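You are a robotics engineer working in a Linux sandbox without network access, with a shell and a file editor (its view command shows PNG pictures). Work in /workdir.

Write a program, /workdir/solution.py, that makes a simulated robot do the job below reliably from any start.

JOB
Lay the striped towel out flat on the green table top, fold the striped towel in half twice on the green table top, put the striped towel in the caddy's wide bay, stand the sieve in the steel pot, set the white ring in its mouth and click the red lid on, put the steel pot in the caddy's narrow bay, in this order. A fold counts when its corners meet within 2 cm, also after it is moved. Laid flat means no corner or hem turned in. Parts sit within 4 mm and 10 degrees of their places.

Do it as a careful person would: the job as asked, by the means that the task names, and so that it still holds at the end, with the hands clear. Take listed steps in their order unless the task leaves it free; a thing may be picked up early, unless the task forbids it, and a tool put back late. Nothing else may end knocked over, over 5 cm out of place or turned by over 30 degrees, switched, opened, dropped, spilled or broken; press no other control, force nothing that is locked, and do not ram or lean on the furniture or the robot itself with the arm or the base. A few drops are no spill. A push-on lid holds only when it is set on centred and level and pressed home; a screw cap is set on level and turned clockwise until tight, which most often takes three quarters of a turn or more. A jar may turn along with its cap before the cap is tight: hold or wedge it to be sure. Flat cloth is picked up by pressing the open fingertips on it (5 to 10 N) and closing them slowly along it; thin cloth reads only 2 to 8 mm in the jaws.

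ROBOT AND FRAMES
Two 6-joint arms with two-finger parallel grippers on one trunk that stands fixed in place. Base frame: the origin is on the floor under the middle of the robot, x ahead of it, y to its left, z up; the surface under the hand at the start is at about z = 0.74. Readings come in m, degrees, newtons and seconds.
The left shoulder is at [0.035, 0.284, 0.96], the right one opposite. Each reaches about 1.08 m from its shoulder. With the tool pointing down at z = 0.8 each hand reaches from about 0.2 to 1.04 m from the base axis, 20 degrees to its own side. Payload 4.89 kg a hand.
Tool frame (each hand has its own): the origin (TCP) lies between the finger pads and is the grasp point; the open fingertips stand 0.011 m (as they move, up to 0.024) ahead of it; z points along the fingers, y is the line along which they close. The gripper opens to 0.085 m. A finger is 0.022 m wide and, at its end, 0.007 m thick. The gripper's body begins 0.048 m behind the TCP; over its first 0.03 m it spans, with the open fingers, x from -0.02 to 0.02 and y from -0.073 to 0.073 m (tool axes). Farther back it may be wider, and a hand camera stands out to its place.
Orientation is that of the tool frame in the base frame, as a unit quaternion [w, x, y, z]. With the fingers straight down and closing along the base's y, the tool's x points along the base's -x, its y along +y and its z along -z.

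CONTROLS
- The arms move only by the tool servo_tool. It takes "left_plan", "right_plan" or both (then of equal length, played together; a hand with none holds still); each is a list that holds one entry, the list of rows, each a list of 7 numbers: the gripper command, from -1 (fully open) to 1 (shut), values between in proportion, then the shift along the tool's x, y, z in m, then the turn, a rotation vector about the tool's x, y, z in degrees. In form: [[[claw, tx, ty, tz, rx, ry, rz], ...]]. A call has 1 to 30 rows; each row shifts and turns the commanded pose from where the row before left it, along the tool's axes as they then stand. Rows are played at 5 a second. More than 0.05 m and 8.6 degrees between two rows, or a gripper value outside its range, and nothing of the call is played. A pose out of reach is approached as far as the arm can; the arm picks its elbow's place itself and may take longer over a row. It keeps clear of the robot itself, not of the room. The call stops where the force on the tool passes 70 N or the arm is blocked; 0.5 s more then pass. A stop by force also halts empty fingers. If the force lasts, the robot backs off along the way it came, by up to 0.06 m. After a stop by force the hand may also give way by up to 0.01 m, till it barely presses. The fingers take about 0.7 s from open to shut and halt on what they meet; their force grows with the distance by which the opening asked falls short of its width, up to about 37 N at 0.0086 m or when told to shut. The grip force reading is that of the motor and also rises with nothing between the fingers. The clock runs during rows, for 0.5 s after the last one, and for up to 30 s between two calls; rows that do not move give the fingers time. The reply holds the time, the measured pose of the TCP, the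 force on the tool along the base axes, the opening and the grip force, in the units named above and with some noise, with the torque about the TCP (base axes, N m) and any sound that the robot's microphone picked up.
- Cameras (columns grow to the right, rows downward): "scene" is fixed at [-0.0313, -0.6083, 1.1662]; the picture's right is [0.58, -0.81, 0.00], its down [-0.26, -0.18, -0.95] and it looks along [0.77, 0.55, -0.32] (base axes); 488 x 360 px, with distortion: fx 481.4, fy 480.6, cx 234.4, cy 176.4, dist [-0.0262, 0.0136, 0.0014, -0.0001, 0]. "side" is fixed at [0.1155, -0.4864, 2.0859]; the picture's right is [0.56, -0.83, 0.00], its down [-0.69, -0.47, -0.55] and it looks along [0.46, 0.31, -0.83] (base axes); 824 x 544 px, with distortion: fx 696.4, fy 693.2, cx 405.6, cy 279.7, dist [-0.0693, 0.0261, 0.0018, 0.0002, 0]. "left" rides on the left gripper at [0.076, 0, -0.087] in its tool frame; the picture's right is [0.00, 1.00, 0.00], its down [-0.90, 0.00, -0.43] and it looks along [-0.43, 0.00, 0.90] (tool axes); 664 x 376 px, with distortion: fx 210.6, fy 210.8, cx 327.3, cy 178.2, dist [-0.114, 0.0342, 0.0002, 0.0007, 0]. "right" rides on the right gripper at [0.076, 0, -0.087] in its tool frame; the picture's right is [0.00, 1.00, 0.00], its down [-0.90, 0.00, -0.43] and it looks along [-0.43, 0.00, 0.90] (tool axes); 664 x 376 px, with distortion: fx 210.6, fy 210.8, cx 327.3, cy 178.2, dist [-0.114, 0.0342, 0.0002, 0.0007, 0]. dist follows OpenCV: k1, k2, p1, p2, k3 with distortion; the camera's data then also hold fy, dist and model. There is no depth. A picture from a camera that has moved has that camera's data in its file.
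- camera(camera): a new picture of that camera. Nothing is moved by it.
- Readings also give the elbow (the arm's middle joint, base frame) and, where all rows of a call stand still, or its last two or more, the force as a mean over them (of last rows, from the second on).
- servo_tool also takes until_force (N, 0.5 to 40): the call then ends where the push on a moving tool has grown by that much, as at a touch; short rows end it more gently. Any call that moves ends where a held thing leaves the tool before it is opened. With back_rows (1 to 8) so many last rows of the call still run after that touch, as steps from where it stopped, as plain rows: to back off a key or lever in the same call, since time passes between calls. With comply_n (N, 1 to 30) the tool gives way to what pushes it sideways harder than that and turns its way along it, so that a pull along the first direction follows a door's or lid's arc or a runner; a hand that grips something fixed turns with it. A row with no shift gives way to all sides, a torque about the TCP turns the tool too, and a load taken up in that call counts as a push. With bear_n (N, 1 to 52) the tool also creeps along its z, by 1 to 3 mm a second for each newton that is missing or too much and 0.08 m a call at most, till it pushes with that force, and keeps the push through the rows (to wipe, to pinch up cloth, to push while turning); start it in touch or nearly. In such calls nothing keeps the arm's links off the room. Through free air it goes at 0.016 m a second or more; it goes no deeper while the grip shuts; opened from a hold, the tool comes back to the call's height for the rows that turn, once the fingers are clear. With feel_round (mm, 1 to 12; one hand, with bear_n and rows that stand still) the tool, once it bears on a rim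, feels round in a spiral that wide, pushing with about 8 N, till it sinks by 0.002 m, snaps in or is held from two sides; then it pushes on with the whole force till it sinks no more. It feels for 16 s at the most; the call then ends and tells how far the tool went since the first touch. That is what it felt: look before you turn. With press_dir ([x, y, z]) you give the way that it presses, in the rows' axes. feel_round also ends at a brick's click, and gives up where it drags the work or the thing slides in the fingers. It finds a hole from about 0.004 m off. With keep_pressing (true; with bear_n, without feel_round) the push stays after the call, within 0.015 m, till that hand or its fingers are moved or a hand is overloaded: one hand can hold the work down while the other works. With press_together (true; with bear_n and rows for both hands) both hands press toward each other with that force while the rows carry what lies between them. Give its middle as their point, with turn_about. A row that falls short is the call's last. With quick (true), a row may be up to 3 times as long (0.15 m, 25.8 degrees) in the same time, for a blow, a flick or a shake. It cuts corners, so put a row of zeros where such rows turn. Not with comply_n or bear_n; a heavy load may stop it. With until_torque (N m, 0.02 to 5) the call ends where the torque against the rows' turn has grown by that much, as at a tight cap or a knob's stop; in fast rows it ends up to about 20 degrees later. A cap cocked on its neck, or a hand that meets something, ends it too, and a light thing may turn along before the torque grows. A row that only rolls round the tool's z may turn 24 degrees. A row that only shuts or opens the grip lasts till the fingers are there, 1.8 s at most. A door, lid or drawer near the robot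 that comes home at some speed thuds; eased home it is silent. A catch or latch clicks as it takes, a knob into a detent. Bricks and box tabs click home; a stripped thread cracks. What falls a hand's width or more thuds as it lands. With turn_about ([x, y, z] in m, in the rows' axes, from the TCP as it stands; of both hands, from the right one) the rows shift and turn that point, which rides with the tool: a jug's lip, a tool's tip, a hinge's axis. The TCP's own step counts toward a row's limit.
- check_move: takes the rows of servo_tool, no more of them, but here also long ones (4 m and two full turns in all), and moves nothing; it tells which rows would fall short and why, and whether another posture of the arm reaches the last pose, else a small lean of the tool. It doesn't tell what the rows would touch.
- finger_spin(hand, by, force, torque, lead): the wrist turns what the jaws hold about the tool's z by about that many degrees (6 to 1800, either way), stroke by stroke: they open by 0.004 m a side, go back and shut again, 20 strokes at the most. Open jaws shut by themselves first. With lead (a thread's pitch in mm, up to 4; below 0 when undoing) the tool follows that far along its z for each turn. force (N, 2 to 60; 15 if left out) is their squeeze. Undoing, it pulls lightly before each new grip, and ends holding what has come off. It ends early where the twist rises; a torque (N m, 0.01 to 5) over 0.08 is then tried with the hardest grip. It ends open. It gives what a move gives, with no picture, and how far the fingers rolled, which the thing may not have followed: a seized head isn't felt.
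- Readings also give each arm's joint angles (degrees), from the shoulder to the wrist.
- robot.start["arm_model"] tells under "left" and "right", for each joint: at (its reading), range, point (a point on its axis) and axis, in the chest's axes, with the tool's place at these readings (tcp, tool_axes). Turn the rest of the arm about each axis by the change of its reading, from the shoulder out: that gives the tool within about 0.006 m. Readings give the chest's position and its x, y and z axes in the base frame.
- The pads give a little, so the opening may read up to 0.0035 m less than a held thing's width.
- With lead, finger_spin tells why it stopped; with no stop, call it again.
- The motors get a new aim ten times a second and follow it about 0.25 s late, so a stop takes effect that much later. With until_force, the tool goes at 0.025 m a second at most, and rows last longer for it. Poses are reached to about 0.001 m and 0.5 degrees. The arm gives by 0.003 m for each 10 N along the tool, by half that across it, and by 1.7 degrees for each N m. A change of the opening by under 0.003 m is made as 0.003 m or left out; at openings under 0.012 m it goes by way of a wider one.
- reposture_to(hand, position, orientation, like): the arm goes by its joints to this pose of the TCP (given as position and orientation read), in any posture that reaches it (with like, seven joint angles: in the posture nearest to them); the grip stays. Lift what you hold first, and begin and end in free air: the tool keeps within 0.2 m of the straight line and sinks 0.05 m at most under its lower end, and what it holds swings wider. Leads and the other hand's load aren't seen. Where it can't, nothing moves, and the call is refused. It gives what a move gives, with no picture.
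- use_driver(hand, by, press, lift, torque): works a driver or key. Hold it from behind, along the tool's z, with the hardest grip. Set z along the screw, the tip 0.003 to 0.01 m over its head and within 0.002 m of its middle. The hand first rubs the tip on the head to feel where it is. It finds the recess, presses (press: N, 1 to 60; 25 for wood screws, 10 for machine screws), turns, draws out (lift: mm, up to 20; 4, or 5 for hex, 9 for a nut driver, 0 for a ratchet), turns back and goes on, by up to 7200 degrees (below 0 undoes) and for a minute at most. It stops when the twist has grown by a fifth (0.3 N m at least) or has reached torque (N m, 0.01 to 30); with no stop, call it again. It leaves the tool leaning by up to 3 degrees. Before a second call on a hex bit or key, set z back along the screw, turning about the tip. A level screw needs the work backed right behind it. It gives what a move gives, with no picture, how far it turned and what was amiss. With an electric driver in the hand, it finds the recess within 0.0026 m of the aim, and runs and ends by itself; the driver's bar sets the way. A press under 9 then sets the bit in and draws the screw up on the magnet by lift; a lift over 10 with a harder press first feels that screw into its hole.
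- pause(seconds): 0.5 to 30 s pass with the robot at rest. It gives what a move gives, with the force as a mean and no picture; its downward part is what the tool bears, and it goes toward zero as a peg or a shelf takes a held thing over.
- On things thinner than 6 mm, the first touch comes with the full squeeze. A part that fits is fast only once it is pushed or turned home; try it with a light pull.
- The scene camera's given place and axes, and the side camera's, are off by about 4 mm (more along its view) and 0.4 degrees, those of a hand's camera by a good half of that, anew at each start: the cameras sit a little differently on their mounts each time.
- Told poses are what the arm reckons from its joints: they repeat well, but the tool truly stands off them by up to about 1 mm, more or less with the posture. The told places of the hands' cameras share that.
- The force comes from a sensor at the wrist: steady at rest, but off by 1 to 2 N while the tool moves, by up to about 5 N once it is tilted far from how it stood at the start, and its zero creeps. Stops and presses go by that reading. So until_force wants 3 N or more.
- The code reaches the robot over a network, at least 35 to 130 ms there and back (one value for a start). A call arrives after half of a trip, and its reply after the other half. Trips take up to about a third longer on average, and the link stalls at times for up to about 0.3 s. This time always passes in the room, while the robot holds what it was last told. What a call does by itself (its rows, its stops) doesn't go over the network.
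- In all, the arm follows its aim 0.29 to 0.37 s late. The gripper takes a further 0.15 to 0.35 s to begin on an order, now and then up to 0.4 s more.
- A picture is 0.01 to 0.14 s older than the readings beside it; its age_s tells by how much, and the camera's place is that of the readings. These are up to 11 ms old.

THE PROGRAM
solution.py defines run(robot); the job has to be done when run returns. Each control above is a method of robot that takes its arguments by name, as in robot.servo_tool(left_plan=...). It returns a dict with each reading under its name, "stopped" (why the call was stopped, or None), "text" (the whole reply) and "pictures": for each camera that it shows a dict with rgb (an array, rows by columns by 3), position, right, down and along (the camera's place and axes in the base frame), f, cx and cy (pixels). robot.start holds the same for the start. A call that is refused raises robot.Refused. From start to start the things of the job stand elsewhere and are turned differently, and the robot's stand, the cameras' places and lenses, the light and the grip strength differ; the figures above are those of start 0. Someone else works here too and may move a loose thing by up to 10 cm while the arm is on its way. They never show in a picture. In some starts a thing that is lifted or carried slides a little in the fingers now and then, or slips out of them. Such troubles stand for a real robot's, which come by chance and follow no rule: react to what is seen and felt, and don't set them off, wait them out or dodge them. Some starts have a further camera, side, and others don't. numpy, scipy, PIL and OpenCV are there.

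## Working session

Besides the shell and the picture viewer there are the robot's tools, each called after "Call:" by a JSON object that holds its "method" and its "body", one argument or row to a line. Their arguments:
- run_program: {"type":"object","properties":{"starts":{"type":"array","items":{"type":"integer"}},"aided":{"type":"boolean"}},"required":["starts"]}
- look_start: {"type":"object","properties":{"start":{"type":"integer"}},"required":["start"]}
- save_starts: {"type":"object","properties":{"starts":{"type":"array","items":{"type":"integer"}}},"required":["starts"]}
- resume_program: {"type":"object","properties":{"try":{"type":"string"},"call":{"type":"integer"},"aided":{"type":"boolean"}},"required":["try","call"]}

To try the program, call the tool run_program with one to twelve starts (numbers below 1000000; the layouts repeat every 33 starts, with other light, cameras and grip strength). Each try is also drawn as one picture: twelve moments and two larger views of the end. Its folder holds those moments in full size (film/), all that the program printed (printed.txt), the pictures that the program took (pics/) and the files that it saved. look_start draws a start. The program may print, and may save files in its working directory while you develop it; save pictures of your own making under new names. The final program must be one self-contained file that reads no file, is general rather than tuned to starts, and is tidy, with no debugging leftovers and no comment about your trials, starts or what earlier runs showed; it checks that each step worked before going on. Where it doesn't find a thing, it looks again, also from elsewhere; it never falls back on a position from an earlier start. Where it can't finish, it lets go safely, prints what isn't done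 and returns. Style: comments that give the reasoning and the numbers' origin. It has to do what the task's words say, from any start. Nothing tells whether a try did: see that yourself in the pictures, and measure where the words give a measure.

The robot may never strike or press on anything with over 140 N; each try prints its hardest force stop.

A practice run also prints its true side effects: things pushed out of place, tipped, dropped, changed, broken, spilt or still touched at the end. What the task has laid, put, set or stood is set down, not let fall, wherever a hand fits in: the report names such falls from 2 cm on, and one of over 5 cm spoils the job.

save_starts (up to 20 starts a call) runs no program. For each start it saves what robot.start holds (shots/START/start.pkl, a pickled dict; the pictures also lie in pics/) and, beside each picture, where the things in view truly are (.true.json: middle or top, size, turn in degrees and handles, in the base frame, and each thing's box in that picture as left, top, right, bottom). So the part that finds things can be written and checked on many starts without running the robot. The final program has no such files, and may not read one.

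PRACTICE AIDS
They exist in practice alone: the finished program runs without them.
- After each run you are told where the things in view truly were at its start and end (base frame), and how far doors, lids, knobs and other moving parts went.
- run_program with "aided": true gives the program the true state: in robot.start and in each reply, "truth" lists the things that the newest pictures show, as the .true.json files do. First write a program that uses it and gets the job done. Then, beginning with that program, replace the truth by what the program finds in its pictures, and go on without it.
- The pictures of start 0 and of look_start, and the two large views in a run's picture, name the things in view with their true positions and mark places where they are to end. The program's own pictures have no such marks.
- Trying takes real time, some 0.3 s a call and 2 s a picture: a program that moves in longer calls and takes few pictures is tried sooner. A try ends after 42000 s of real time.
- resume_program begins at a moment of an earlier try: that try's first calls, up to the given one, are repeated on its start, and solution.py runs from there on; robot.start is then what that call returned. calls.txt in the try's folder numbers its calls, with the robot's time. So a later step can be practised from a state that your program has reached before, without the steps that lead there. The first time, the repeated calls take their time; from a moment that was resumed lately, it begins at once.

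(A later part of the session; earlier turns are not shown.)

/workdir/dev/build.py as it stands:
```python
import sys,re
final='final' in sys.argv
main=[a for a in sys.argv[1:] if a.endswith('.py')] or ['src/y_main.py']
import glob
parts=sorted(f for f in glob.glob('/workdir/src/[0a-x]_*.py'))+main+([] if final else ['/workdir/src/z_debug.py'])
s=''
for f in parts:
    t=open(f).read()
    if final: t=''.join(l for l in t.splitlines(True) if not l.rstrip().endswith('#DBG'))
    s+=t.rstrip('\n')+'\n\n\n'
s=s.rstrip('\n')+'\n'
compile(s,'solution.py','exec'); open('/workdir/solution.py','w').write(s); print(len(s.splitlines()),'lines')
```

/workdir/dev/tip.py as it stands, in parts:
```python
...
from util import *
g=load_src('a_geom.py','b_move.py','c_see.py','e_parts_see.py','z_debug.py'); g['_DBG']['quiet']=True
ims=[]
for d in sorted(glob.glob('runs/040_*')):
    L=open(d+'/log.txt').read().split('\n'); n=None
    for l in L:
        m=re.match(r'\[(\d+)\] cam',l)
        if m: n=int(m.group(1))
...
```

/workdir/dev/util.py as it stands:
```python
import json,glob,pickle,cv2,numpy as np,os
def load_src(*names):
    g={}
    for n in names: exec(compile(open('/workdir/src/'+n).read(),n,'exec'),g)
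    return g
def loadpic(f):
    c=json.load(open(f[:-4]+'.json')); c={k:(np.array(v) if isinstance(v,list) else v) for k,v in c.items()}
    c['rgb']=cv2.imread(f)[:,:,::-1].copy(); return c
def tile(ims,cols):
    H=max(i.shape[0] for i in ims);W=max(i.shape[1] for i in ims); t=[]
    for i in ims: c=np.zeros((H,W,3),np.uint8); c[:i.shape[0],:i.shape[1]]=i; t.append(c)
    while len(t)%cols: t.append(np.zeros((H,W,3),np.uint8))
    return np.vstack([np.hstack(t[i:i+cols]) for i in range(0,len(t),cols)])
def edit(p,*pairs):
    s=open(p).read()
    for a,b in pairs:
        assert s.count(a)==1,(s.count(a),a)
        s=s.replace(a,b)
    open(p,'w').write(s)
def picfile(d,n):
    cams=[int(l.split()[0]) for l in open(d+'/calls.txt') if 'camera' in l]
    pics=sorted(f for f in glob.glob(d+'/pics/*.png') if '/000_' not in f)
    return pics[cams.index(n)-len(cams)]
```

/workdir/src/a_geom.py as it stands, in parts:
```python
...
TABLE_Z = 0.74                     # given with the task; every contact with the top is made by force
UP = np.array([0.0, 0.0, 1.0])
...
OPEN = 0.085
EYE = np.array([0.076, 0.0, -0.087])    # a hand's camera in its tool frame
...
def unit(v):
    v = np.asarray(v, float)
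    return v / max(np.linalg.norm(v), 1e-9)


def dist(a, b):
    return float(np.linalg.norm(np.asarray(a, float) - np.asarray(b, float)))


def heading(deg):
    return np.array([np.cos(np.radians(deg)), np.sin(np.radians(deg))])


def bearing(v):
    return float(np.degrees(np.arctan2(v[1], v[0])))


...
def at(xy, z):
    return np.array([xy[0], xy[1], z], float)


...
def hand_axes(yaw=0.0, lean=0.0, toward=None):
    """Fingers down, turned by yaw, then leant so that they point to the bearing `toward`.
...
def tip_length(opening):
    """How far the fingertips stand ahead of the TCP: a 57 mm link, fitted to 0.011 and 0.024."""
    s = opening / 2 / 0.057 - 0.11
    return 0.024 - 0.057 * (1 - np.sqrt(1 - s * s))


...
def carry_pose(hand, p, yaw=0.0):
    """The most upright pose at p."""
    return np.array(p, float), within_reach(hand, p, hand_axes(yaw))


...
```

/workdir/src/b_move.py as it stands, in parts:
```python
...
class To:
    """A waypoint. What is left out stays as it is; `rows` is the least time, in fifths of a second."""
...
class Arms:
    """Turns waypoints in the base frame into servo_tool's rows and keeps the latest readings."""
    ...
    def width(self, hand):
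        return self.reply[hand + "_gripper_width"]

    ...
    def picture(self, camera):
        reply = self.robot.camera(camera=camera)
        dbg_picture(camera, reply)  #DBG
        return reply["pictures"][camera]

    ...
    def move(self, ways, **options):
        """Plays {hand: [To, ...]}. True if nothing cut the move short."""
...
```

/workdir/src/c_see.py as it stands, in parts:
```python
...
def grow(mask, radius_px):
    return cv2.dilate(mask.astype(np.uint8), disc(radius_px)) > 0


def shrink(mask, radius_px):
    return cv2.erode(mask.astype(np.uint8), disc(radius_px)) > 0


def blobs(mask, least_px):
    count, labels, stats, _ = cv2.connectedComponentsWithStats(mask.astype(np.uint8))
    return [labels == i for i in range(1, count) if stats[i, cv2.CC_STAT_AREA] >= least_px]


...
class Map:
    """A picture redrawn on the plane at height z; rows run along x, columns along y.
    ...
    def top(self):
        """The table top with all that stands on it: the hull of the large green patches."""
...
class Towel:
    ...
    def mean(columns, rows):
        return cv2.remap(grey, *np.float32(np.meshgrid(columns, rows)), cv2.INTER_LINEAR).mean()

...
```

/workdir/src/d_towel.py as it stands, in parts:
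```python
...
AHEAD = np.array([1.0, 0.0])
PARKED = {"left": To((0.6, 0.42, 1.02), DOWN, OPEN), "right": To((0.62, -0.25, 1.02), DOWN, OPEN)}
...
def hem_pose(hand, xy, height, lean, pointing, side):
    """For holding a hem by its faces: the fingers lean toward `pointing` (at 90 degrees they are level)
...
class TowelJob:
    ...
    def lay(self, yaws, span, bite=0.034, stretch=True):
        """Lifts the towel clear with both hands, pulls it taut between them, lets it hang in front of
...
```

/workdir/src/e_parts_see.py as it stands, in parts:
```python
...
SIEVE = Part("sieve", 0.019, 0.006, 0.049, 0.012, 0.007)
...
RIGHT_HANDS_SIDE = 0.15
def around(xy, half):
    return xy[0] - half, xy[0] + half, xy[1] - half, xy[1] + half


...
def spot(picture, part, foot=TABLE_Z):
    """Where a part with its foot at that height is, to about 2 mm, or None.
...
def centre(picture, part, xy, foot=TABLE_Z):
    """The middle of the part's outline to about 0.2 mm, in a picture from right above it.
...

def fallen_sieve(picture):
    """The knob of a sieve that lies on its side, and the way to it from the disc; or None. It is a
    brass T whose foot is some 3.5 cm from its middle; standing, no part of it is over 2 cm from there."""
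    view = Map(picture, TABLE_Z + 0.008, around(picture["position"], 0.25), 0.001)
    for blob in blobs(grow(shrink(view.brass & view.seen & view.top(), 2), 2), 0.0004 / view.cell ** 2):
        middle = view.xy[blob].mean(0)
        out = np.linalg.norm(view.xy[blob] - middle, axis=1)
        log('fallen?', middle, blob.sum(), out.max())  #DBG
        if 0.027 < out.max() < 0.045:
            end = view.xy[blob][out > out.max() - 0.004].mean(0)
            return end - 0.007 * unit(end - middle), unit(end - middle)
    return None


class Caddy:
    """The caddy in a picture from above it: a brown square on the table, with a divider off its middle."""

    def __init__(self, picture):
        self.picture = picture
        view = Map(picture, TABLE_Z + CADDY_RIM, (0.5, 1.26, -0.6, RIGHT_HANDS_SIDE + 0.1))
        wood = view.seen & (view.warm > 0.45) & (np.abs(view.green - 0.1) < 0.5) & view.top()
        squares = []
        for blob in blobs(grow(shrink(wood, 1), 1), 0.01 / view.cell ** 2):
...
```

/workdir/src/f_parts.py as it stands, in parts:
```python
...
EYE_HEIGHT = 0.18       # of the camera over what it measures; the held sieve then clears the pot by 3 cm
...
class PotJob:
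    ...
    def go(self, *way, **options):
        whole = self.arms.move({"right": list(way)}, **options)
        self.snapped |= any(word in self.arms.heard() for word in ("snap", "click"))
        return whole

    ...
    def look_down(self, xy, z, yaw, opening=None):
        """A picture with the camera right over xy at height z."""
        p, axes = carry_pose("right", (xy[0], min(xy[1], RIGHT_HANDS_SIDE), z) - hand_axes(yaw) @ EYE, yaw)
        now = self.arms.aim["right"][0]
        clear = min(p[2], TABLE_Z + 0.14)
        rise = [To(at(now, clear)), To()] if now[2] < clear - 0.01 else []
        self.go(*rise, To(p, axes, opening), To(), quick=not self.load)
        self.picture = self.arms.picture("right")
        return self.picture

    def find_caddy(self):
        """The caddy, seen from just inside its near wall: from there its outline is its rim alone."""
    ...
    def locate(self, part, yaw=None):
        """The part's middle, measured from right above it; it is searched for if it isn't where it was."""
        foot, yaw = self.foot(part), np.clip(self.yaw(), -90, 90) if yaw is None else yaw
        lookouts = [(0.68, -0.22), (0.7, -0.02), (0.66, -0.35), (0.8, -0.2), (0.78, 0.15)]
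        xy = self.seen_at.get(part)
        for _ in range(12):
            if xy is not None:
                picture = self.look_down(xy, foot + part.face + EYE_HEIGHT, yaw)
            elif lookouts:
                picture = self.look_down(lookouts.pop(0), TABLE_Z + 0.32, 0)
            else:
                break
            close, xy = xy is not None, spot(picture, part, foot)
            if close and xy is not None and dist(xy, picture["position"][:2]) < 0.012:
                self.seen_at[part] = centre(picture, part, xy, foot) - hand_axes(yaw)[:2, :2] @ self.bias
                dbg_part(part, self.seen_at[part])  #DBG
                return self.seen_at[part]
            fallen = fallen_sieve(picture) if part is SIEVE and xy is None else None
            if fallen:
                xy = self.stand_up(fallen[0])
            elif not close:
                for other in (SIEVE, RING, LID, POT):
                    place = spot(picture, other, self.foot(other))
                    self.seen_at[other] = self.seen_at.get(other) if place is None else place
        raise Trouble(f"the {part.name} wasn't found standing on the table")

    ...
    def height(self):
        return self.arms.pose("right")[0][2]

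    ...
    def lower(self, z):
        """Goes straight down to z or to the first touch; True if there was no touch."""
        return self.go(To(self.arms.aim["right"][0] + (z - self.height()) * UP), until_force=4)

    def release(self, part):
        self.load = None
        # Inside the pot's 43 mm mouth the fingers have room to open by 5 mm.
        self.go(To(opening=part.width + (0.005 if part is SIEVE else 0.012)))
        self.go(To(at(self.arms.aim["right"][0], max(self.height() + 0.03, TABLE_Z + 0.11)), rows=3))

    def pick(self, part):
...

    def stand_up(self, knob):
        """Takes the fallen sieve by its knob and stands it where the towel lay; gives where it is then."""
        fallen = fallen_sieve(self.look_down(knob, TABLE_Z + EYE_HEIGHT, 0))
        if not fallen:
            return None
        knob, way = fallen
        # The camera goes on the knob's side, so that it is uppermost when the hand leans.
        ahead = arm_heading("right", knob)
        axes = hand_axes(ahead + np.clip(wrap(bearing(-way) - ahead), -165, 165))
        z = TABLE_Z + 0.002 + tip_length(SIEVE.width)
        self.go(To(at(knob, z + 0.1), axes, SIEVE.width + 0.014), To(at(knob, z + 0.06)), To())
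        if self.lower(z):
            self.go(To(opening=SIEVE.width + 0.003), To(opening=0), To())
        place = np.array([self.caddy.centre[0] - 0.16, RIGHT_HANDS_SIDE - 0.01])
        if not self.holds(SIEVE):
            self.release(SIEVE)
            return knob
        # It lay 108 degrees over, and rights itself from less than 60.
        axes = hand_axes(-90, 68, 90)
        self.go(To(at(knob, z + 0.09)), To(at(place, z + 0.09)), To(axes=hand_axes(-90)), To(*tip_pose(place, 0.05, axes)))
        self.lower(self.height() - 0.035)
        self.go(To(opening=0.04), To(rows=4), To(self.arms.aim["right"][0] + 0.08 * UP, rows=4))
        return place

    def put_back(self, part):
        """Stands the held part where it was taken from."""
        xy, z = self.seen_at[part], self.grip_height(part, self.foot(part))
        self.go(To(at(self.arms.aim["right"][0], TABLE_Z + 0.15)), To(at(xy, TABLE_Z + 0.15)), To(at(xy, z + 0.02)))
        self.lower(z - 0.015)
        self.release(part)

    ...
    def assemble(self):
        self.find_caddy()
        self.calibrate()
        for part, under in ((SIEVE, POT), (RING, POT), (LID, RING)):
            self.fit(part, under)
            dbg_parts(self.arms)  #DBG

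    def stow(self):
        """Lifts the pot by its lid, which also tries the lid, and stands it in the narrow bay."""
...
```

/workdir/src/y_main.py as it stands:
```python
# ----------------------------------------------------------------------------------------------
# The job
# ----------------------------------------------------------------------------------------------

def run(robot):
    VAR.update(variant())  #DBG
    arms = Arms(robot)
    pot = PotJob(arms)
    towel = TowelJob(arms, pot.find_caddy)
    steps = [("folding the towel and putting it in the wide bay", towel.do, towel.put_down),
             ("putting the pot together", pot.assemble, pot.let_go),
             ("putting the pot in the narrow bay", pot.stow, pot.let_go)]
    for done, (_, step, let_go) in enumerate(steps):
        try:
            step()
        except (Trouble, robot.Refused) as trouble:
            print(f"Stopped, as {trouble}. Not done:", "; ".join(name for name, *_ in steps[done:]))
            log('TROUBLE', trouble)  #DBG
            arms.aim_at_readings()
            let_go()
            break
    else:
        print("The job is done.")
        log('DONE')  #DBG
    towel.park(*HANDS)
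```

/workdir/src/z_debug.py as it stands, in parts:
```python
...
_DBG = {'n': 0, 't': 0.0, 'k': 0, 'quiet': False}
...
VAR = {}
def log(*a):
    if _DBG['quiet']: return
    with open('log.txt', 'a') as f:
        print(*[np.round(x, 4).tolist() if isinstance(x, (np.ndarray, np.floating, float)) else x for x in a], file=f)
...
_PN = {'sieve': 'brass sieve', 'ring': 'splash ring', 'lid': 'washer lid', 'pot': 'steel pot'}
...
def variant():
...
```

View /workdir/dev/m.png

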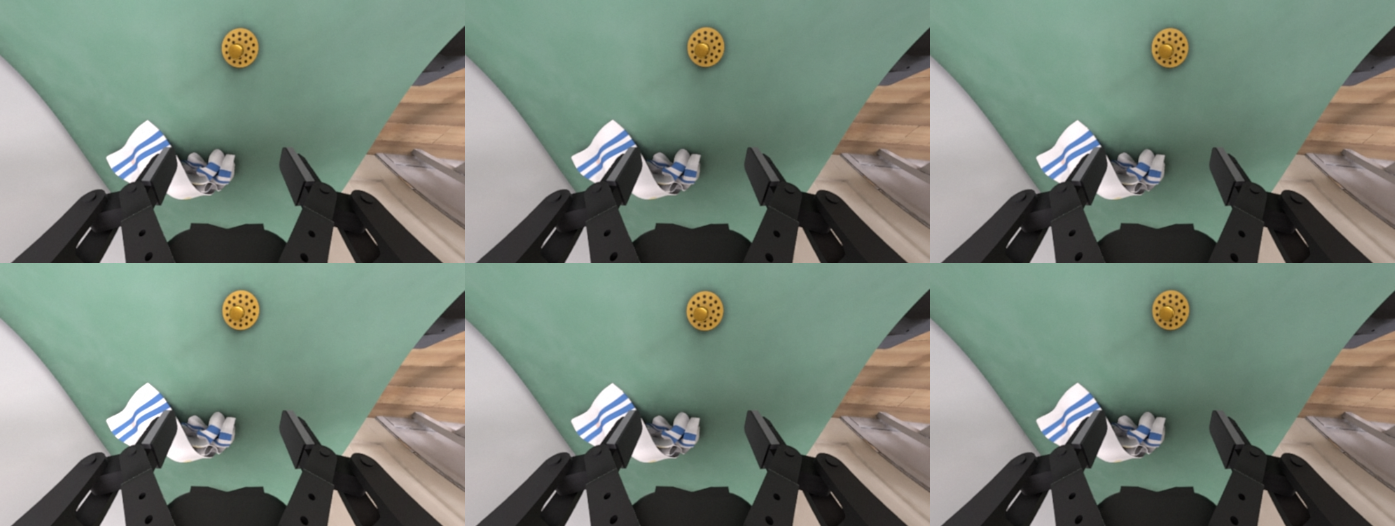

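```bash
cd /workdir && python3 - <<'E'
import sys,re; sys.path.insert(0,'dev')
from util import *
s=open('src/e_parts_see.py').read(); a=s.index('def fallen_sieve'); b=s.index('class Caddy')
s=s[:a]+'''def fallen_sieve(picture):
    """The top of the disc of a sieve that lies on its side, and the way from there to its knob; or None.
    Lying, it is a brass T whose foot is some 3.5 cm from its middle; standing, it has a radius of 2 cm."""
    view = Map(picture, TABLE_Z + SIEVE.radius, around(picture["position"], 0.25), 0.001)
    for blob in blobs(grow(shrink(view.brass & view.seen & view.top(), 2), 2), 0.0003 / view.cell ** 2):
        middle = view.xy[blob].mean(0)
        out = np.linalg.norm(view.xy[blob] - middle, axis=1)
        log('fallen?', middle, blob.sum(), out.max())  #DBG
        if 0.024 < out.max() < 0.045:
            way = unit(view.xy[blob][out > out.max() - 0.003].mean(0) - middle)
            return middle - 0.007 * way, way
    return None


'''+s[b:]
open('src/e_parts_see.py','w').write(s)
s=open('src/f_parts.py').read(); a=s.index('    def stand_up'); b=s.index('    def put_back')
s=s[:a]+'''    def stand_up(self, xy):
        """Takes the fallen sieve by the faces of its disc, which stands 36 mm high and so over most of
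        what it may have rolled against, and stands it where the towel lay. Gives where it is then."""
        fallen = fallen_sieve(self.look_down(xy, TABLE_Z + EYE_HEIGHT, 0))
        if not fallen:
            return None
        xy, way = fallen
        side, z = -1 if way[1] > 0 else 1, TABLE_Z + 0.027 + tip_length(SIEVE.face)
        self.go(To(at(xy, z + 0.08), hand_axes(bearing(way) + 90 * side), 0.024), To(at(xy, z + 0.04)), To())
        if self.lower(z):
            self.go(To(opening=0.01), To(opening=0), To())
        if abs(self.arms.width("right") - SIEVE.face) > 0.003:
            self.release(SIEVE)
            return xy
        # Leant by 52 degrees, the lower finger still has room under the disc, and the sieve is 38
        # degrees off upright; it rights itself from up to about 60.
        place = np.array([self.caddy.centre[0] - 0.18, RIGHT_HANDS_SIDE - 0.04])
        p, axes = hem_pose("right", place, 0.035, 52, AHEAD, side)
        self.go(To(at(xy, z + 0.07)), To(at(place, z + 0.07), hand_axes(90 * side)), To(p, axes), To())
        self.lower(self.height() - 0.025)
        self.go(To(opening=0.016), To(), To(self.arms.aim["right"][0] - 0.04 * axes[:, 2], rows=6))
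        return place

'''+s[b:]
open('src/f_parts.py','w').write(s)
edit('src/f_parts.py',('''        p, axes = carry_pose("right", (xy[0], min(xy[1], RIGHT_HANDS_SIDE), z) - hand_axes(yaw) @ EYE, yaw)
''','''        eye, axes = np.array([xy[0], min(xy[1], RIGHT_HANDS_SIDE), z]), hand_axes(yaw)
        # Where the hand has to lean, that moves the camera, so the pose is worked out again.
        for _ in range(4):
            p, axes = carry_pose("right", eye - axes @ EYE, yaw)
'''))
g=load_src('a_geom.py','b_move.py','c_see.py','e_parts_see.py','z_debug.py'); g['_DBG']['quiet']=True
ims=[]
for s in (6,2,31,1):
    d=f'runs/044_start{s}'; k=0; n=0
    for l in open(d+'/log.txt').read().split('\n'):
        m=re.match(r'\[(\d+)\] cam',l)
        if m: n=int(m.group(1))
        if l.startswith('fallen?') and k<2:
            k+=1; c=np.array(json.loads(l[8:l.index(']')+1]))
            p=loadpic(picfile(d,n+2*(s==1))); f=g['fallen_sieve'](p)
            v=g['Map'](p,0.771,g['around'](c,0.06),0.0005); im=v.rgb[:,:,::-1].copy()
            if f:
                P=lambda x:tuple(int(t) for t in ((x-v.origin)/v.cell)[::-1]); cv2.circle(im,P(f[0]),3,(0,0,255),-1); cv2.line(im,P(f[0]),P(f[0]+0.02*f[1]),(0,0,255))
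            ims.append(im)
cv2.imwrite('dev/m.png',tile(ims,4))
for xy,yaw,z in (((0.847,0.03),90,0.926),((0.855,-0.25),0,1.15),((0.805,-0.15),0,1.15),((0.85,0.0),0,1.15)):
    eye=np.array([*xy,z]); axes=g['hand_axes'](yaw)
    for _ in range(4):
        p,axes=g['carry_pose']('right',eye-axes@g['EYE'],yaw); print(np.round(p+axes@g['EYE']-eye,4),round(np.degrees(np.arccos(-axes[2,2]))),end=' ; ')
    print()
E
```

```text
[-0.012  -0.008  -0.0087] 10 ; [-0.0044 -0.003  -0.0041] 14 ; [-0.0011 -0.0007 -0.0011] 15 ; [-0.0011 -0.0007 -0.0011] 16 ; 
[-0.0149 -0.0029 -0.0158] 11 ; [-0.0047 -0.0009 -0.0064] 15 ; [-0.0022 -0.0004 -0.0033] 17 ; [0. 0. 0.] 17 ; 
[-0.0083 -0.0027 -0.008 ] 6 ; [-0.0026 -0.0008 -0.0029] 8 ; [-0.0012 -0.0004 -0.0015] 9 ; [-0.0012 -0.0004 -0.0015] 10 ; 
[-0.0288 -0.014  -0.0405] 27 ; [-0.0063 -0.0031 -0.02  ] 38 ; [-0.0014 -0.0007 -0.0076] 42 ; [-0.0005 -0.0003 -0.0038] 44 ; 
```

View /workdir/dev/m.png

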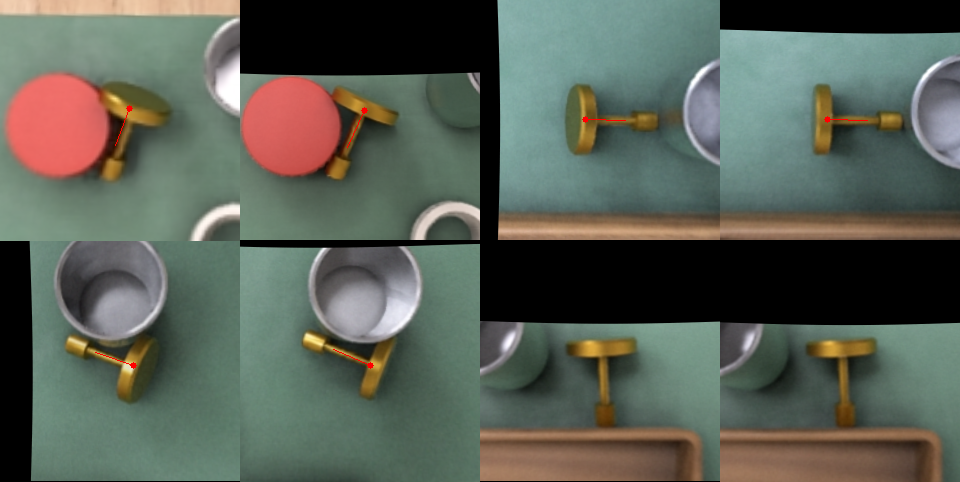

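```bash
cd /workdir && python3 - <<'E'
import sys,re; sys.path.insert(0,'dev')
from util import *
edit('src/f_parts.py',('''        eye, axes = np.array([xy[0], min(xy[1], RIGHT_HANDS_SIDE), z]), hand_axes(yaw)
        # Where the hand has to lean, that moves the camera, so the pose is worked out again.
        for _ in range(4):
            p, axes = carry_pose("right", eye - axes @ EYE, yaw)
''','''        p, axes = carry_pose("right", (xy[0], min(xy[1], RIGHT_HANDS_SIDE), z) - hand_axes(yaw) @ EYE, yaw)
'''),
('''            close, xy = xy is not None, spot(picture, part, foot)
            if close and xy is not None and dist(xy, picture["position"][:2]) < 0.012:
''','''            aimed, xy = xy, spot(picture, part, foot)
            # At the end of its reach the hand leans, and that takes the camera up to 3 cm off its aim.
            if aimed is not None and xy is not None and dist(xy, aimed) < 0.012 and dist(xy, picture["position"][:2]) < 0.04:
'''),
('''            elif not close:
''','''            elif aimed is None:
'''))
edit('src/e_parts_see.py',('middle - 0.007 * way','middle - 0.009 * way'))
g=load_src('a_geom.py','b_move.py','c_see.py','e_parts_see.py','z_debug.py'); g['_DBG']['quiet']=True
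d='runs/044_start1'; ims=[]
for f in sorted(glob.glob(d+'/pics/*right.png'))[-12:]:
    p=loadpic(f); v=g['Map'](p,0.759,g['around'](p['position'],0.25),0.001)
    b=v.brass&v.seen; c=np.linalg.norm(v.xy-[0.745,-0.12],axis=-1)<0.04
    print(p['position'].round(3),(b&c).sum(),(b&c&v.top()).sum(),g['fallen_sieve'](p) is not None)
E
```

```text
[ 0.738 -0.116  0.925] 896 896 True
[ 0.768 -0.118  0.919] 734 65 False
[ 0.681 -0.22   1.059] 1207 1207 True
[ 0.736 -0.113  0.925] 916 916 True
[ 0.768 -0.118  0.918] 736 62 False
[ 0.701 -0.02   1.059] 1147 1147 True
[ 0.742 -0.126  0.925] 885 885 True
[ 0.767 -0.118  0.919] 745 80 False
[ 0.66  -0.349  1.059] 782 300 False
[ 0.8   -0.199  1.059] 818 818 True
[ 0.765 -0.118  0.919] 729 94 False
[0.756 0.134 1.027] 0 0 False
```

```bash
cd /workdir && python3 - <<'E'
import sys,re; sys.path.insert(0,'dev')
from util import *
edit('src/e_parts_see.py',('view.brass & view.seen & view.top(), 2)','view.brass & view.seen, 2)'))
E
cat > dev/p6.py <<'E'
def run(robot):
    VAR.update(variant()); _DBG['notowel']=True
    arms = Arms(robot); pot = PotJob(arms)
    arms.move({"left":[PARKED["left"]]},quick=True)
    pot.find_caddy()
    try:
        for rep in range(3):
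            if not pot.pick(SIEVE): continue
            now=arms.aim['right'][0]; d=VAR['dir']; xy=pot.caddy.centre+[-0.17,0.21]
            p,ax=hem_pose('right',xy,0.06,68,heading(d),-1 if d>0 else 1)
            pot.go(To(at(now,0.89)),To(at(xy,0.89),hand_axes(d+(-90 if d>0 else 90))),To(p,ax),To(rows=2),To(opening=0.04),To(rows=6),To(p+0.1*UP))
            pot.load=None
            pot.look_down(xy,TABLE_Z+0.3,0,OPEN)
            t=_DBG['truth'].get(_PN['sieve'])
            log('DROP',t and (t['centre'],t['tilt']))
            if not t or t['tilt']>20: break
        pot.assemble(); pot.stow(); log('DONE')
    except Trouble as e: log('TROUBLE',e)
E
python3 dev/build.py dev/p6.py; echo 0 > /tmp/ctr && python3 -c "
import json; json.dump([{'dir':d} for d in (0,90,45,110,-20,70)],open('/tmp/var.json','w'))"
```

```text
1970 lines
```

Call:
{"method": "run_program", "body": {
  "starts": [1,2,6,7,22,31],
  "aided": true
}}

```text
start 1: the program ran to its end; ended at 174 s after 122 calls; force stops 0; side effects: none; picture: runs/045_start1/film.png
truly, at the start (base frame, m): striped towel middle [0.885, 0.292, 0.76], its own corners [[0.782, 0.235, 0.761], [0.839, 0.297, 0.741], [0.993, 0.381, 0.741], [0.931, 0.208, 0.741]], 22% lying open; green table top top [0.875, 0.2, 0.74], turned -90.0 degrees; caddy's wide bay top [0.905, -0.163, 0.745], turned -90.0 degrees; steel pot middle [0.725, -0.175, 0.768], turned 165.0 degrees; brass sieve middle [0.653, -0.161, 0.764], turned 76.0 degrees; splash ring middle [0.721, -0.248, 0.747], turned -175.0 degrees; washer lid middle [0.679, -0.323, 0.75], turned 89.0 degrees; caddy's narrow bay top [0.905, -0.29, 0.745], turned -90.0 degrees; wooden caddy middle [0.905, -0.2, 0.756], turned -90.0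 degrees
truly, at the end (base frame, m): striped towel middle [0.885, 0.292, 0.76], its own corners [[0.782, 0.235, 0.761], [0.839, 0.297, 0.741], [0.993, 0.381, 0.741], [0.931, 0.208, 0.741]], 22% lying open; green table top top [0.875, 0.2, 0.74], turned -90.0 degrees; caddy's wide bay top [0.905, -0.163, 0.745], turned -90.0 degrees; steel pot middle [0.905, -0.29, 0.773], turned 161.0 degrees; brass sieve middle [0.906, -0.29, 0.773], turned -176.0 degrees; splash ring middle [0.905, -0.29, 0.802], turned -177.0 degrees; washer lid middle [0.905, -0.29, 0.802], turned 90.0 degrees; caddy's narrow bay top [0.905, -0.29, 0.745], turned -90.0 degrees; wooden caddy middle [0.905, -0.2, 0.756], turned -90.0 degrees; folded yellow t-shirt middle [0.808, 0.598, 0.77], turned -89.0 degrees; folded yellow t-shirt middle [0.803, 0.602, 0.75], turned -91.0 degrees; door lever middle [0.489, 0.822, 1.021], turned to -0.0 degrees (shut 0.0, open 40.0)
truly, parts that move: door lever turns from 0 (shut) to 40 (open) degrees: -0 at the start, -0 to -0 on the way, -0 at the end

start 2: the program ran to its end; ended at 164 s after 112 calls; force stops 0; side effects: none; picture: runs/045_start2/film.png
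truly, at the start (base frame, m): striped towel middle [0.968, 0.261, 0.76], its own corners [[0.838, 0.206, 0.758], [0.927, 0.228, 0.741], [1.053, 0.365, 0.741], [1.004, 0.356, 0.741]], 20% lying open; green table top top [0.875, 0.2, 0.74], turned -90.0 degrees; caddy's wide bay top [0.905, -0.163, 0.745], turned -90.0 degrees; steel pot middle [0.718, -0.111, 0.768], turned -159.0 degrees; brass sieve middle [0.667, -0.247, 0.764], turned 60.0 degrees; splash ring middle [0.624, -0.069, 0.747], turned -14.0 degrees; washer lid middle [0.669, -0.331, 0.75], turned 28.0 degrees; caddy's narrow bay top [0.905, -0.29, 0.745], turned -90.0 degrees; wooden caddy middle [0.905, -0.2, 0.756], turned -90.0 degrees
truly, at the end (base frame, m): striped towel middle [0.968, 0.261, 0.76], its own corners [[0.838, 0.206, 0.758], [0.927, 0.228, 0.741], [1.053, 0.365, 0.741], [1.004, 0.356, 0.741]], 20% lying open; green table top top [0.875, 0.2, 0.74], turned -90.0 degrees; caddy's wide bay top [0.905, -0.163, 0.745], turned -90.0 degrees; steel pot middle [0.902, -0.291, 0.773], turned -161.0 degrees; brass sieve middle [0.901, -0.291, 0.773], turned 24.0 degrees; splash ring middle [0.902, -0.291, 0.802], turned -15.0 degrees; washer lid middle [0.902, -0.291, 0.802], turned 33.0 degrees; caddy's narrow bay top [0.905, -0.29, 0.745], turned -90.0 degrees; wooden caddy middle [0.905, -0.2, 0.756], turned -90.0 degrees; folded yellow t-shirt middle [0.808, 0.598, 0.77], turned -89.0 degrees; folded yellow t-shirt middle [0.803, 0.602, 0.75], turned -91.0 degrees; door lever middle [0.489, 0.822, 1.021], turned to -0.0 degrees (shut 0.0, open 40.0)
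truly, parts that move: door lever turns from 0 (shut) to 40 (open) degrees: -0 at the start, -0 to -0 on the way, -0 at the end

start 6: the program ran to its end; ended at 162 s after 110 calls; force stops 0; side effects: none; picture: runs/045_start6/film.png
truly, at the start (base frame, m): striped towel middle [0.87, 0.256, 0.76], its own corners [[0.757, 0.228, 0.757], [0.834, 0.257, 0.741], [0.994, 0.332, 0.741], [0.895, 0.164, 0.741]], 23% lying open; green table top top [0.875, 0.2, 0.74], turned -90.0 degrees; caddy's wide bay top [0.905, -0.163, 0.745], turned -90.0 degrees; steel pot middle [0.642, -0.214, 0.768], turned -19.0 degrees; brass sieve middle [0.683, -0.105, 0.764], turned -94.0 degrees; splash ring middle [0.726, -0.221, 0.747], turned 174.0 degrees; washer lid middle [0.67, -0.308, 0.75], turned 173.0 degrees; caddy's narrow bay top [0.905, -0.29, 0.745], turned -90.0 degrees
truly, at the end (base frame, m): striped towel middle [0.87, 0.256, 0.76], its own corners [[0.757, 0.228, 0.757], [0.834, 0.257, 0.741], [0.994, 0.332, 0.741], [0.895, 0.164, 0.741]], 23% lying open; green table top top [0.875, 0.2, 0.74], turned -90.0 degrees; caddy's wide bay top [0.905, -0.163, 0.745], turned -90.0 degrees; steel pot middle [0.903, -0.293, 0.773], turned -20.0 degrees; brass sieve middle [0.902, -0.293, 0.773], turned 8.0 degrees; splash ring middle [0.903, -0.293, 0.802], turned 173.0 degrees; washer lid middle [0.903, -0.293, 0.802], turned 173.0 degrees; caddy's narrow bay top [0.905, -0.29, 0.745], turned -90.0 degrees; wooden caddy middle [0.905, -0.2, 0.756], turned -90.0 degrees; folded yellow t-shirt middle [0.808, 0.598, 0.77], turned -89.0 degrees; folded yellow t-shirt middle [0.803, 0.602, 0.75], turned -91.0 degrees; door lever middle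 [0.489, 0.822, 1.021], turned to -0.0 degrees (shut 0.0, open 40.0)
truly, parts that move: door lever turns from 0 (shut) to 40 (open) degrees: -0 at the start, -0 to -0 on the way, -0 at the end

start 7: the program ran to its end; ended at 178 s after 114 calls; force stops 0; side effects: none; picture: runs/045_start7/film.png
truly, at the start (base frame, m): striped towel middle [0.93, 0.218, 0.756], its own corners [[0.816, 0.162, 0.754], [0.882, 0.215, 0.741], [1.046, 0.29, 0.741], [0.957, 0.33, 0.741]], 24% lying open; green table top top [0.875, 0.15, 0.74], turned -90.0 degrees; caddy's wide bay top [0.905, -0.213, 0.745], turned -90.0 degrees; steel pot middle [0.707, -0.172, 0.768], turned 125.0 degrees; brass sieve middle [0.643, -0.319, 0.764], turned 91.0 degrees; splash ring middle [0.643, -0.246, 0.747], turned -3.0 degrees; washer lid middle [0.718, -0.353, 0.75], turned 49.0 degrees; caddy's narrow bay top [0.905, -0.34, 0.745], turned -90.0 degrees; folded yellow t-shirt middle [0.808, 0.548, 0.77], turned -89.0 degrees; folded yellow t-shirt middle [0.803, 0.552, 0.75], turned -91.0 degrees
truly, at the end (base frame, m): striped towel middle [0.93, 0.218, 0.756], its own corners [[0.816, 0.162, 0.754], [0.882, 0.215, 0.741], [1.046, 0.29, 0.741], [0.957, 0.33, 0.741]], 24% lying open; green table top top [0.875, 0.15, 0.74], turned -90.0 degrees; caddy's wide bay top [0.905, -0.212, 0.745], turned -90.0 degrees; steel pot middle [0.902, -0.34, 0.773], turned 123.0 degrees; brass sieve middle [0.901, -0.34, 0.773], turned 7.0 degrees; splash ring middle [0.902, -0.34, 0.802], turned -2.0 degrees; washer lid middle [0.902, -0.34, 0.802], turned 49.0 degrees; caddy's narrow bay top [0.905, -0.34, 0.745], turned -90.0 degrees; wooden caddy middle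 [0.905, -0.25, 0.756], turned -90.0 degrees; folded yellow t-shirt middle [0.808, 0.548, 0.77], turned -89.0 degrees; folded yellow t-shirt middle [0.803, 0.552, 0.75], turned -91.0 degrees

start 22: the program ran to its end; ended at 147 s after 104 calls; force stops 0; side effects: none; picture: runs/045_start22/film.png
truly, at the start (base frame, m): striped towel middle [0.962, 0.22, 0.76], its own corners [[0.849, 0.17, 0.755], [0.915, 0.236, 0.741], [1.085, 0.286, 0.741], [0.989, 0.128, 0.741]], 22% lying open; green table top top [0.925, 0.15, 0.74], turned -90.0 degrees; caddy's wide bay top [0.955, -0.213, 0.745], turned -90.0 degrees; steel pot middle [0.704, -0.271, 0.768], turned 83.0 degrees; brass sieve middle [0.769, -0.15, 0.764], turned -84.0 degrees; splash ring middle [0.776, -0.273, 0.747], turned 178.0 degrees; washer lid middle [0.762, -0.373, 0.75], turned 129.0 degrees; caddy's narrow bay top [0.955, -0.34, 0.745], turned -90.0 degrees
truly, at the end (base frame, m): striped towel middle [0.962, 0.22, 0.76], its own corners [[0.849, 0.17, 0.755], [0.915, 0.236, 0.741], [1.085, 0.286, 0.741], [0.989, 0.128, 0.741]], 22% lying open; green table top top [0.925, 0.15, 0.74], turned -90.0 degrees; caddy's wide bay top [0.955, -0.212, 0.745], turned -90.0 degrees; steel pot middle [0.953, -0.341, 0.773], turned 81.0 degrees; brass sieve middle [0.952, -0.34, 0.773], turned -119.0 degrees; splash ring middle [0.952, -0.341, 0.802], turned 178.0 degrees; washer lid middle [0.953, -0.341, 0.802], turned 129.0 degrees; caddy's narrow bay top [0.955, -0.34, 0.745], turned -90.0 degrees; wooden caddy middle [0.955, -0.25, 0.756], turned -90.0 degrees; door lever middle [0.539, 0.772, 1.021], turned to -0.0 degrees (shut 0.0, open 40.0); folded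 yellow t-shirt middle [0.858, 0.548, 0.77], turned -89.0 degrees; folded yellow t-shirt middle [0.853, 0.552, 0.75], turned -91.0 degrees
truly, parts that move: door lever turns from 0 (shut) to 40 (open) degrees: -0 at the start, -0 to -0 on the way, -0 at the end

start 31: the program ran to its end; ended at 162 s after 110 calls; force stops 0; side effects: none; picture: runs/045_start31/film.png
truly, at the start (base frame, m): striped towel middle [0.927, 0.206, 0.762], its own corners [[0.807, 0.177, 0.755], [0.88, 0.222, 0.741], [1.044, 0.27, 0.743], [0.923, 0.232, 0.795]], 19% lying open; green table top top [0.875, 0.15, 0.74], turned -90.0 degrees; caddy's wide bay top [0.905, -0.213, 0.745], turned -90.0 degrees; steel pot middle [0.663, -0.136, 0.768], turned -6.0 degrees; brass sieve middle [0.65, -0.217, 0.764], turned -103.0 degrees; splash ring middle [0.727, -0.236, 0.747], turned -101.0 degrees; washer lid middle [0.69, -0.319, 0.75], turned -51.0 degrees; caddy's narrow bay top [0.905, -0.34, 0.745], turned -90.0 degrees; folded yellow t-shirt middle [0.808, 0.548, 0.77], turned -89.0 degrees; folded yellow t-shirt middle [0.803, 0.552, 0.75], turned -91.0 degrees
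truly, at the end (base frame, m): striped towel middle [0.927, 0.206, 0.762], its own corners [[0.807, 0.177, 0.755], [0.88, 0.222, 0.741], [1.044, 0.27, 0.743], [0.923, 0.232, 0.795]], 19% lying open; green table top top [0.875, 0.15, 0.74], turned -90.0 degrees; caddy's wide bay top [0.905, -0.213, 0.745], turned -90.0 degrees; steel pot middle [0.903, -0.34, 0.773], turned -5.0 degrees; brass sieve middle [0.902, -0.339, 0.773], turned -121.0 degrees; splash ring middle [0.904, -0.34, 0.802], turned -99.0 degrees; washer lid middle [0.903, -0.34, 0.802], turned -51.0 degrees; caddy's narrow bay top [0.905, -0.34, 0.745], turned -90.0 degrees; wooden caddy middle [0.905, -0.25, 0.756], turned -90.0 degrees; folded yellow t-shirt middle [0.808, 0.548, 0.77], turned -89.0 degrees; folded yellow t-shirt middle [0.803, 0.552, 0.75], turned -91.0 degrees; door lever middle [0.489, 0.772, 1.021], turned to -0.0 degrees (shut 0.0, open 40.0)
truly, parts that move: door lever turns from 0 (shut) to 40 (open) degrees: -0 at the start, -0 to -0 on the way, -0 at the end
```

```bash
cd /workdir; for d in runs/045_*; do echo "== ${d#runs/}: $(grep -E '^(DROP|fallen|DONE|TROUBLE|knob|proud)|held thing' $d/log.txt | sed -E 's/^fallen.*/F/; s/.*held thing.*/LOST/' | cut -c1-42 | tr '\n' ';')"; done; awk '/^fallen/{f=1} f' runs/045_start6/log.txt | grep -v '^caddy\|^centre\|cam right' | head -14 | sed -E 's/e=\[[^]]*\] //; s/stopped in row//' | cut -c1-135
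```

```text
== 045_start1: LOST;DROP ([0.652, -0.195, 0.764], 0);DROP ([0.832, -0.031, 0.753], 108);F;F;knob 0.9328;proud ring 0.0003;DONE;
== 045_start2: DROP ([0.763, 0.115, 0.753], 108);F;F;knob 0.9712;proud ring 0.0001;DONE;
== 045_start22: DROP ([0.781, 0.065, 0.753], 108);F;F;knob 0.9008;proud ring -0.0004;DONE;
== 045_start31: DROP ([0.701, 0.059, 0.753], 108);F;F;knob 0.8736;proud ring 0.0003;proud lid -0.0005;DONE;
== 045_start6: DROP ([0.825, 0.002, 0.753], 108);F;F;knob 0.8608;proud ring -0.0002;DONE;
== 045_start7: DROP ([0.756, -0.018, 0.764], 0);DROP ([0.798, 0.028, 0.753], 108);F;F;knob 0.9888;proud ring -0.0001;DONE;
fallen? [0.8172, 0.0009] 849 0.0318
[25] t=39.6 +2.2 6 rows {'quick': True} | r [0.8843, 0.0006, 0.8328] F=[0.7, -1.2, 1.1] w=0.0848
fallen? [0.8152, 0.0003] 909 0.0319
[27] t=43.3 +3.7 14 rows  | r [0.8059, 0.0001, 0.831] F=[2.2, -0.5, 0.5] w=0.0245
[28] t=45.7 +2.4 1 rows {'until_force': 4} | r [0.8059, 0.0002, 0.7912] F=[0.8, -1.0, 1.2] w=0.0245
[29] t=47.6 +1.9 3 rows  | r [0.8059, 0.0002, 0.7913] F=[0.8, -1.2, 1.1] w=0.0068
[30] t=51.1 +3.5 14 rows  | r [0.7046, 0.1105, 0.7901] F=[0.3, 0.7, 1.3] w=0.0068
[31] t=52.8 +1.7 1 rows {'until_force': 4} | r [0.7049, 0.1104, 0.773] F=[0.1, 0.7, 1.9] w=0.0068 !!  1 (right hand): the force on the 
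[32] t=55.5 +2.7 8 rows  | r [0.6736, 0.11, 0.7975] F=[0.1, -0.6, 1.7] w=0.016
[33] t=59.0 +3.5 14 rows {'quick': True} | r [0.7239, 0.1855, 0.8383] F=[0.1, -1.6, 0.2] w=0.016
   PART sieve err mm [0.8, -0.4]
[35] t=61.3 +2.3 5 rows  | r [0.7265, 0.1101, 0.8198] F=[0.2, -1.3, 1.7] w=0.0281
[36] t=62.6 +1.3 1 rows {'until_force': 4} | r [0.7264, 0.1103, 0.806] F=[1.5, -0.6, 1.2] w=0.0281
[37] t=64.7 +2.1 3 rows  | r [0.7264, 0.1103, 0.806] F=[1.2, -0.6, 1.4] w=0.0115
```

```bash
cd /workdir && grep -B6 -A1 'held thing' runs/045_start1/log.txt | cut -c1-200; grep -B4 'held thing' runs/044_start6/log.txt | cut -c1-170; grep -c 'held thing' runs/040_*/log.txt runs/013_*/log.txt | tr '\n' ' '; grep -h 'heard' runs/04[045]*/log.txt runs/033_start314/log.txt | sed 's/.*heard/heard/' | sort | uniq -c
```

```text
[7] cam right
centre sieve [0.6534, -0.1608] 0.0197 1.0 0.0001
   PART sieve err mm [0.4, 0.2]
[8] t=9.9 +2.4 5 rows  | r [0.6532, -0.1606, 0.8201] e=[-0.2, 0.2, 0.1] F=[0.0, -0.1, 0.4] w=0.0281
[9] t=11.2 +1.3 1 rows {'until_force': 4} | r [0.6535, -0.1605, 0.8062] e=[0.1, 0.3, 0.3] F=[0.0, -0.3, 0.3] w=0.0281
[10] t=13.2 +2.0 3 rows  | r [0.6536, -0.1604, 0.8058] e=[0.2, 0.4, -0.1] F=[0.2, -0.4, 0.1] w=0.012
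[11] t=14.6 +1.4 30 rows  | r [0.67, -0.1262, 0.8901] e=[-46.4, -143.7, -18.8] F=[0.3, 0.0, 0.0] w=0.0 !! stopped in row 5 (right hand): the held thing left the tool; the commanded pose is now the mea
[12] t=16.1 +1.5 4 rows {'quick': True} | r [0.8132, 0.0099, 0.9537] e=[0.2, -0.1, 0.7] F=[-0.4, -0.8, 0.3] w=0.0853
   PART sieve err mm [0.2, -1.4]
[18] t=25.2 +2.7 6 rows  | r [0.6817, -0.1554, 0.82] e=[-0.5, 0.0, 0.0] F=[0.2, -0.5, 0.3] w=0.0275
[19] t=26.4 +1.2 1 rows {'until_force': 4} | r [0.682, -0.1554, 0.8058] e=[-0.2, 0.0, -0.2] F=[0.5, -0.4, 0.6] w=0.0275
[20] t=28.3 +1.9 3 rows  | r [0.6819, -0.1554, 0.8058] e=[-0.3, 0.0, -0.2] F=[0.5, -0.6, 0.6] w=0.0115
[21] t=29.7 +1.4 15 rows  | r [0.6817, -0.1555, 0.8503] e=[-0.5, -0.1, 0.3] F=[-0.1, -0.8, 0.4] w=0.0 !! stopped in row 5 (right hand): the held thing left the tool; the 
runs/040_start342/log.txt:0 runs/040_start343/log.txt:0 runs/040_start344/log.txt:0 runs/040_start345/log.txt:0 runs/040_start346/log.txt:0 runs/040_start348/log.txt:0 runs/013_start104/log.txt:0 runs/013_start105/log.txt:0 runs/013_start107/log.txt:0 runs/013_start108/log.txt:0 runs/013_start111/log.txt:0 runs/013_start112/log.txt:0 runs/013_start113/log.txt:0 runs/013_start114/log.txt:0 runs/013_start119/log.txt:0 runs/013_start2/log.txt:0      11 heard: snap
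     20 heard: thud
      4 heard: thud, thud
```

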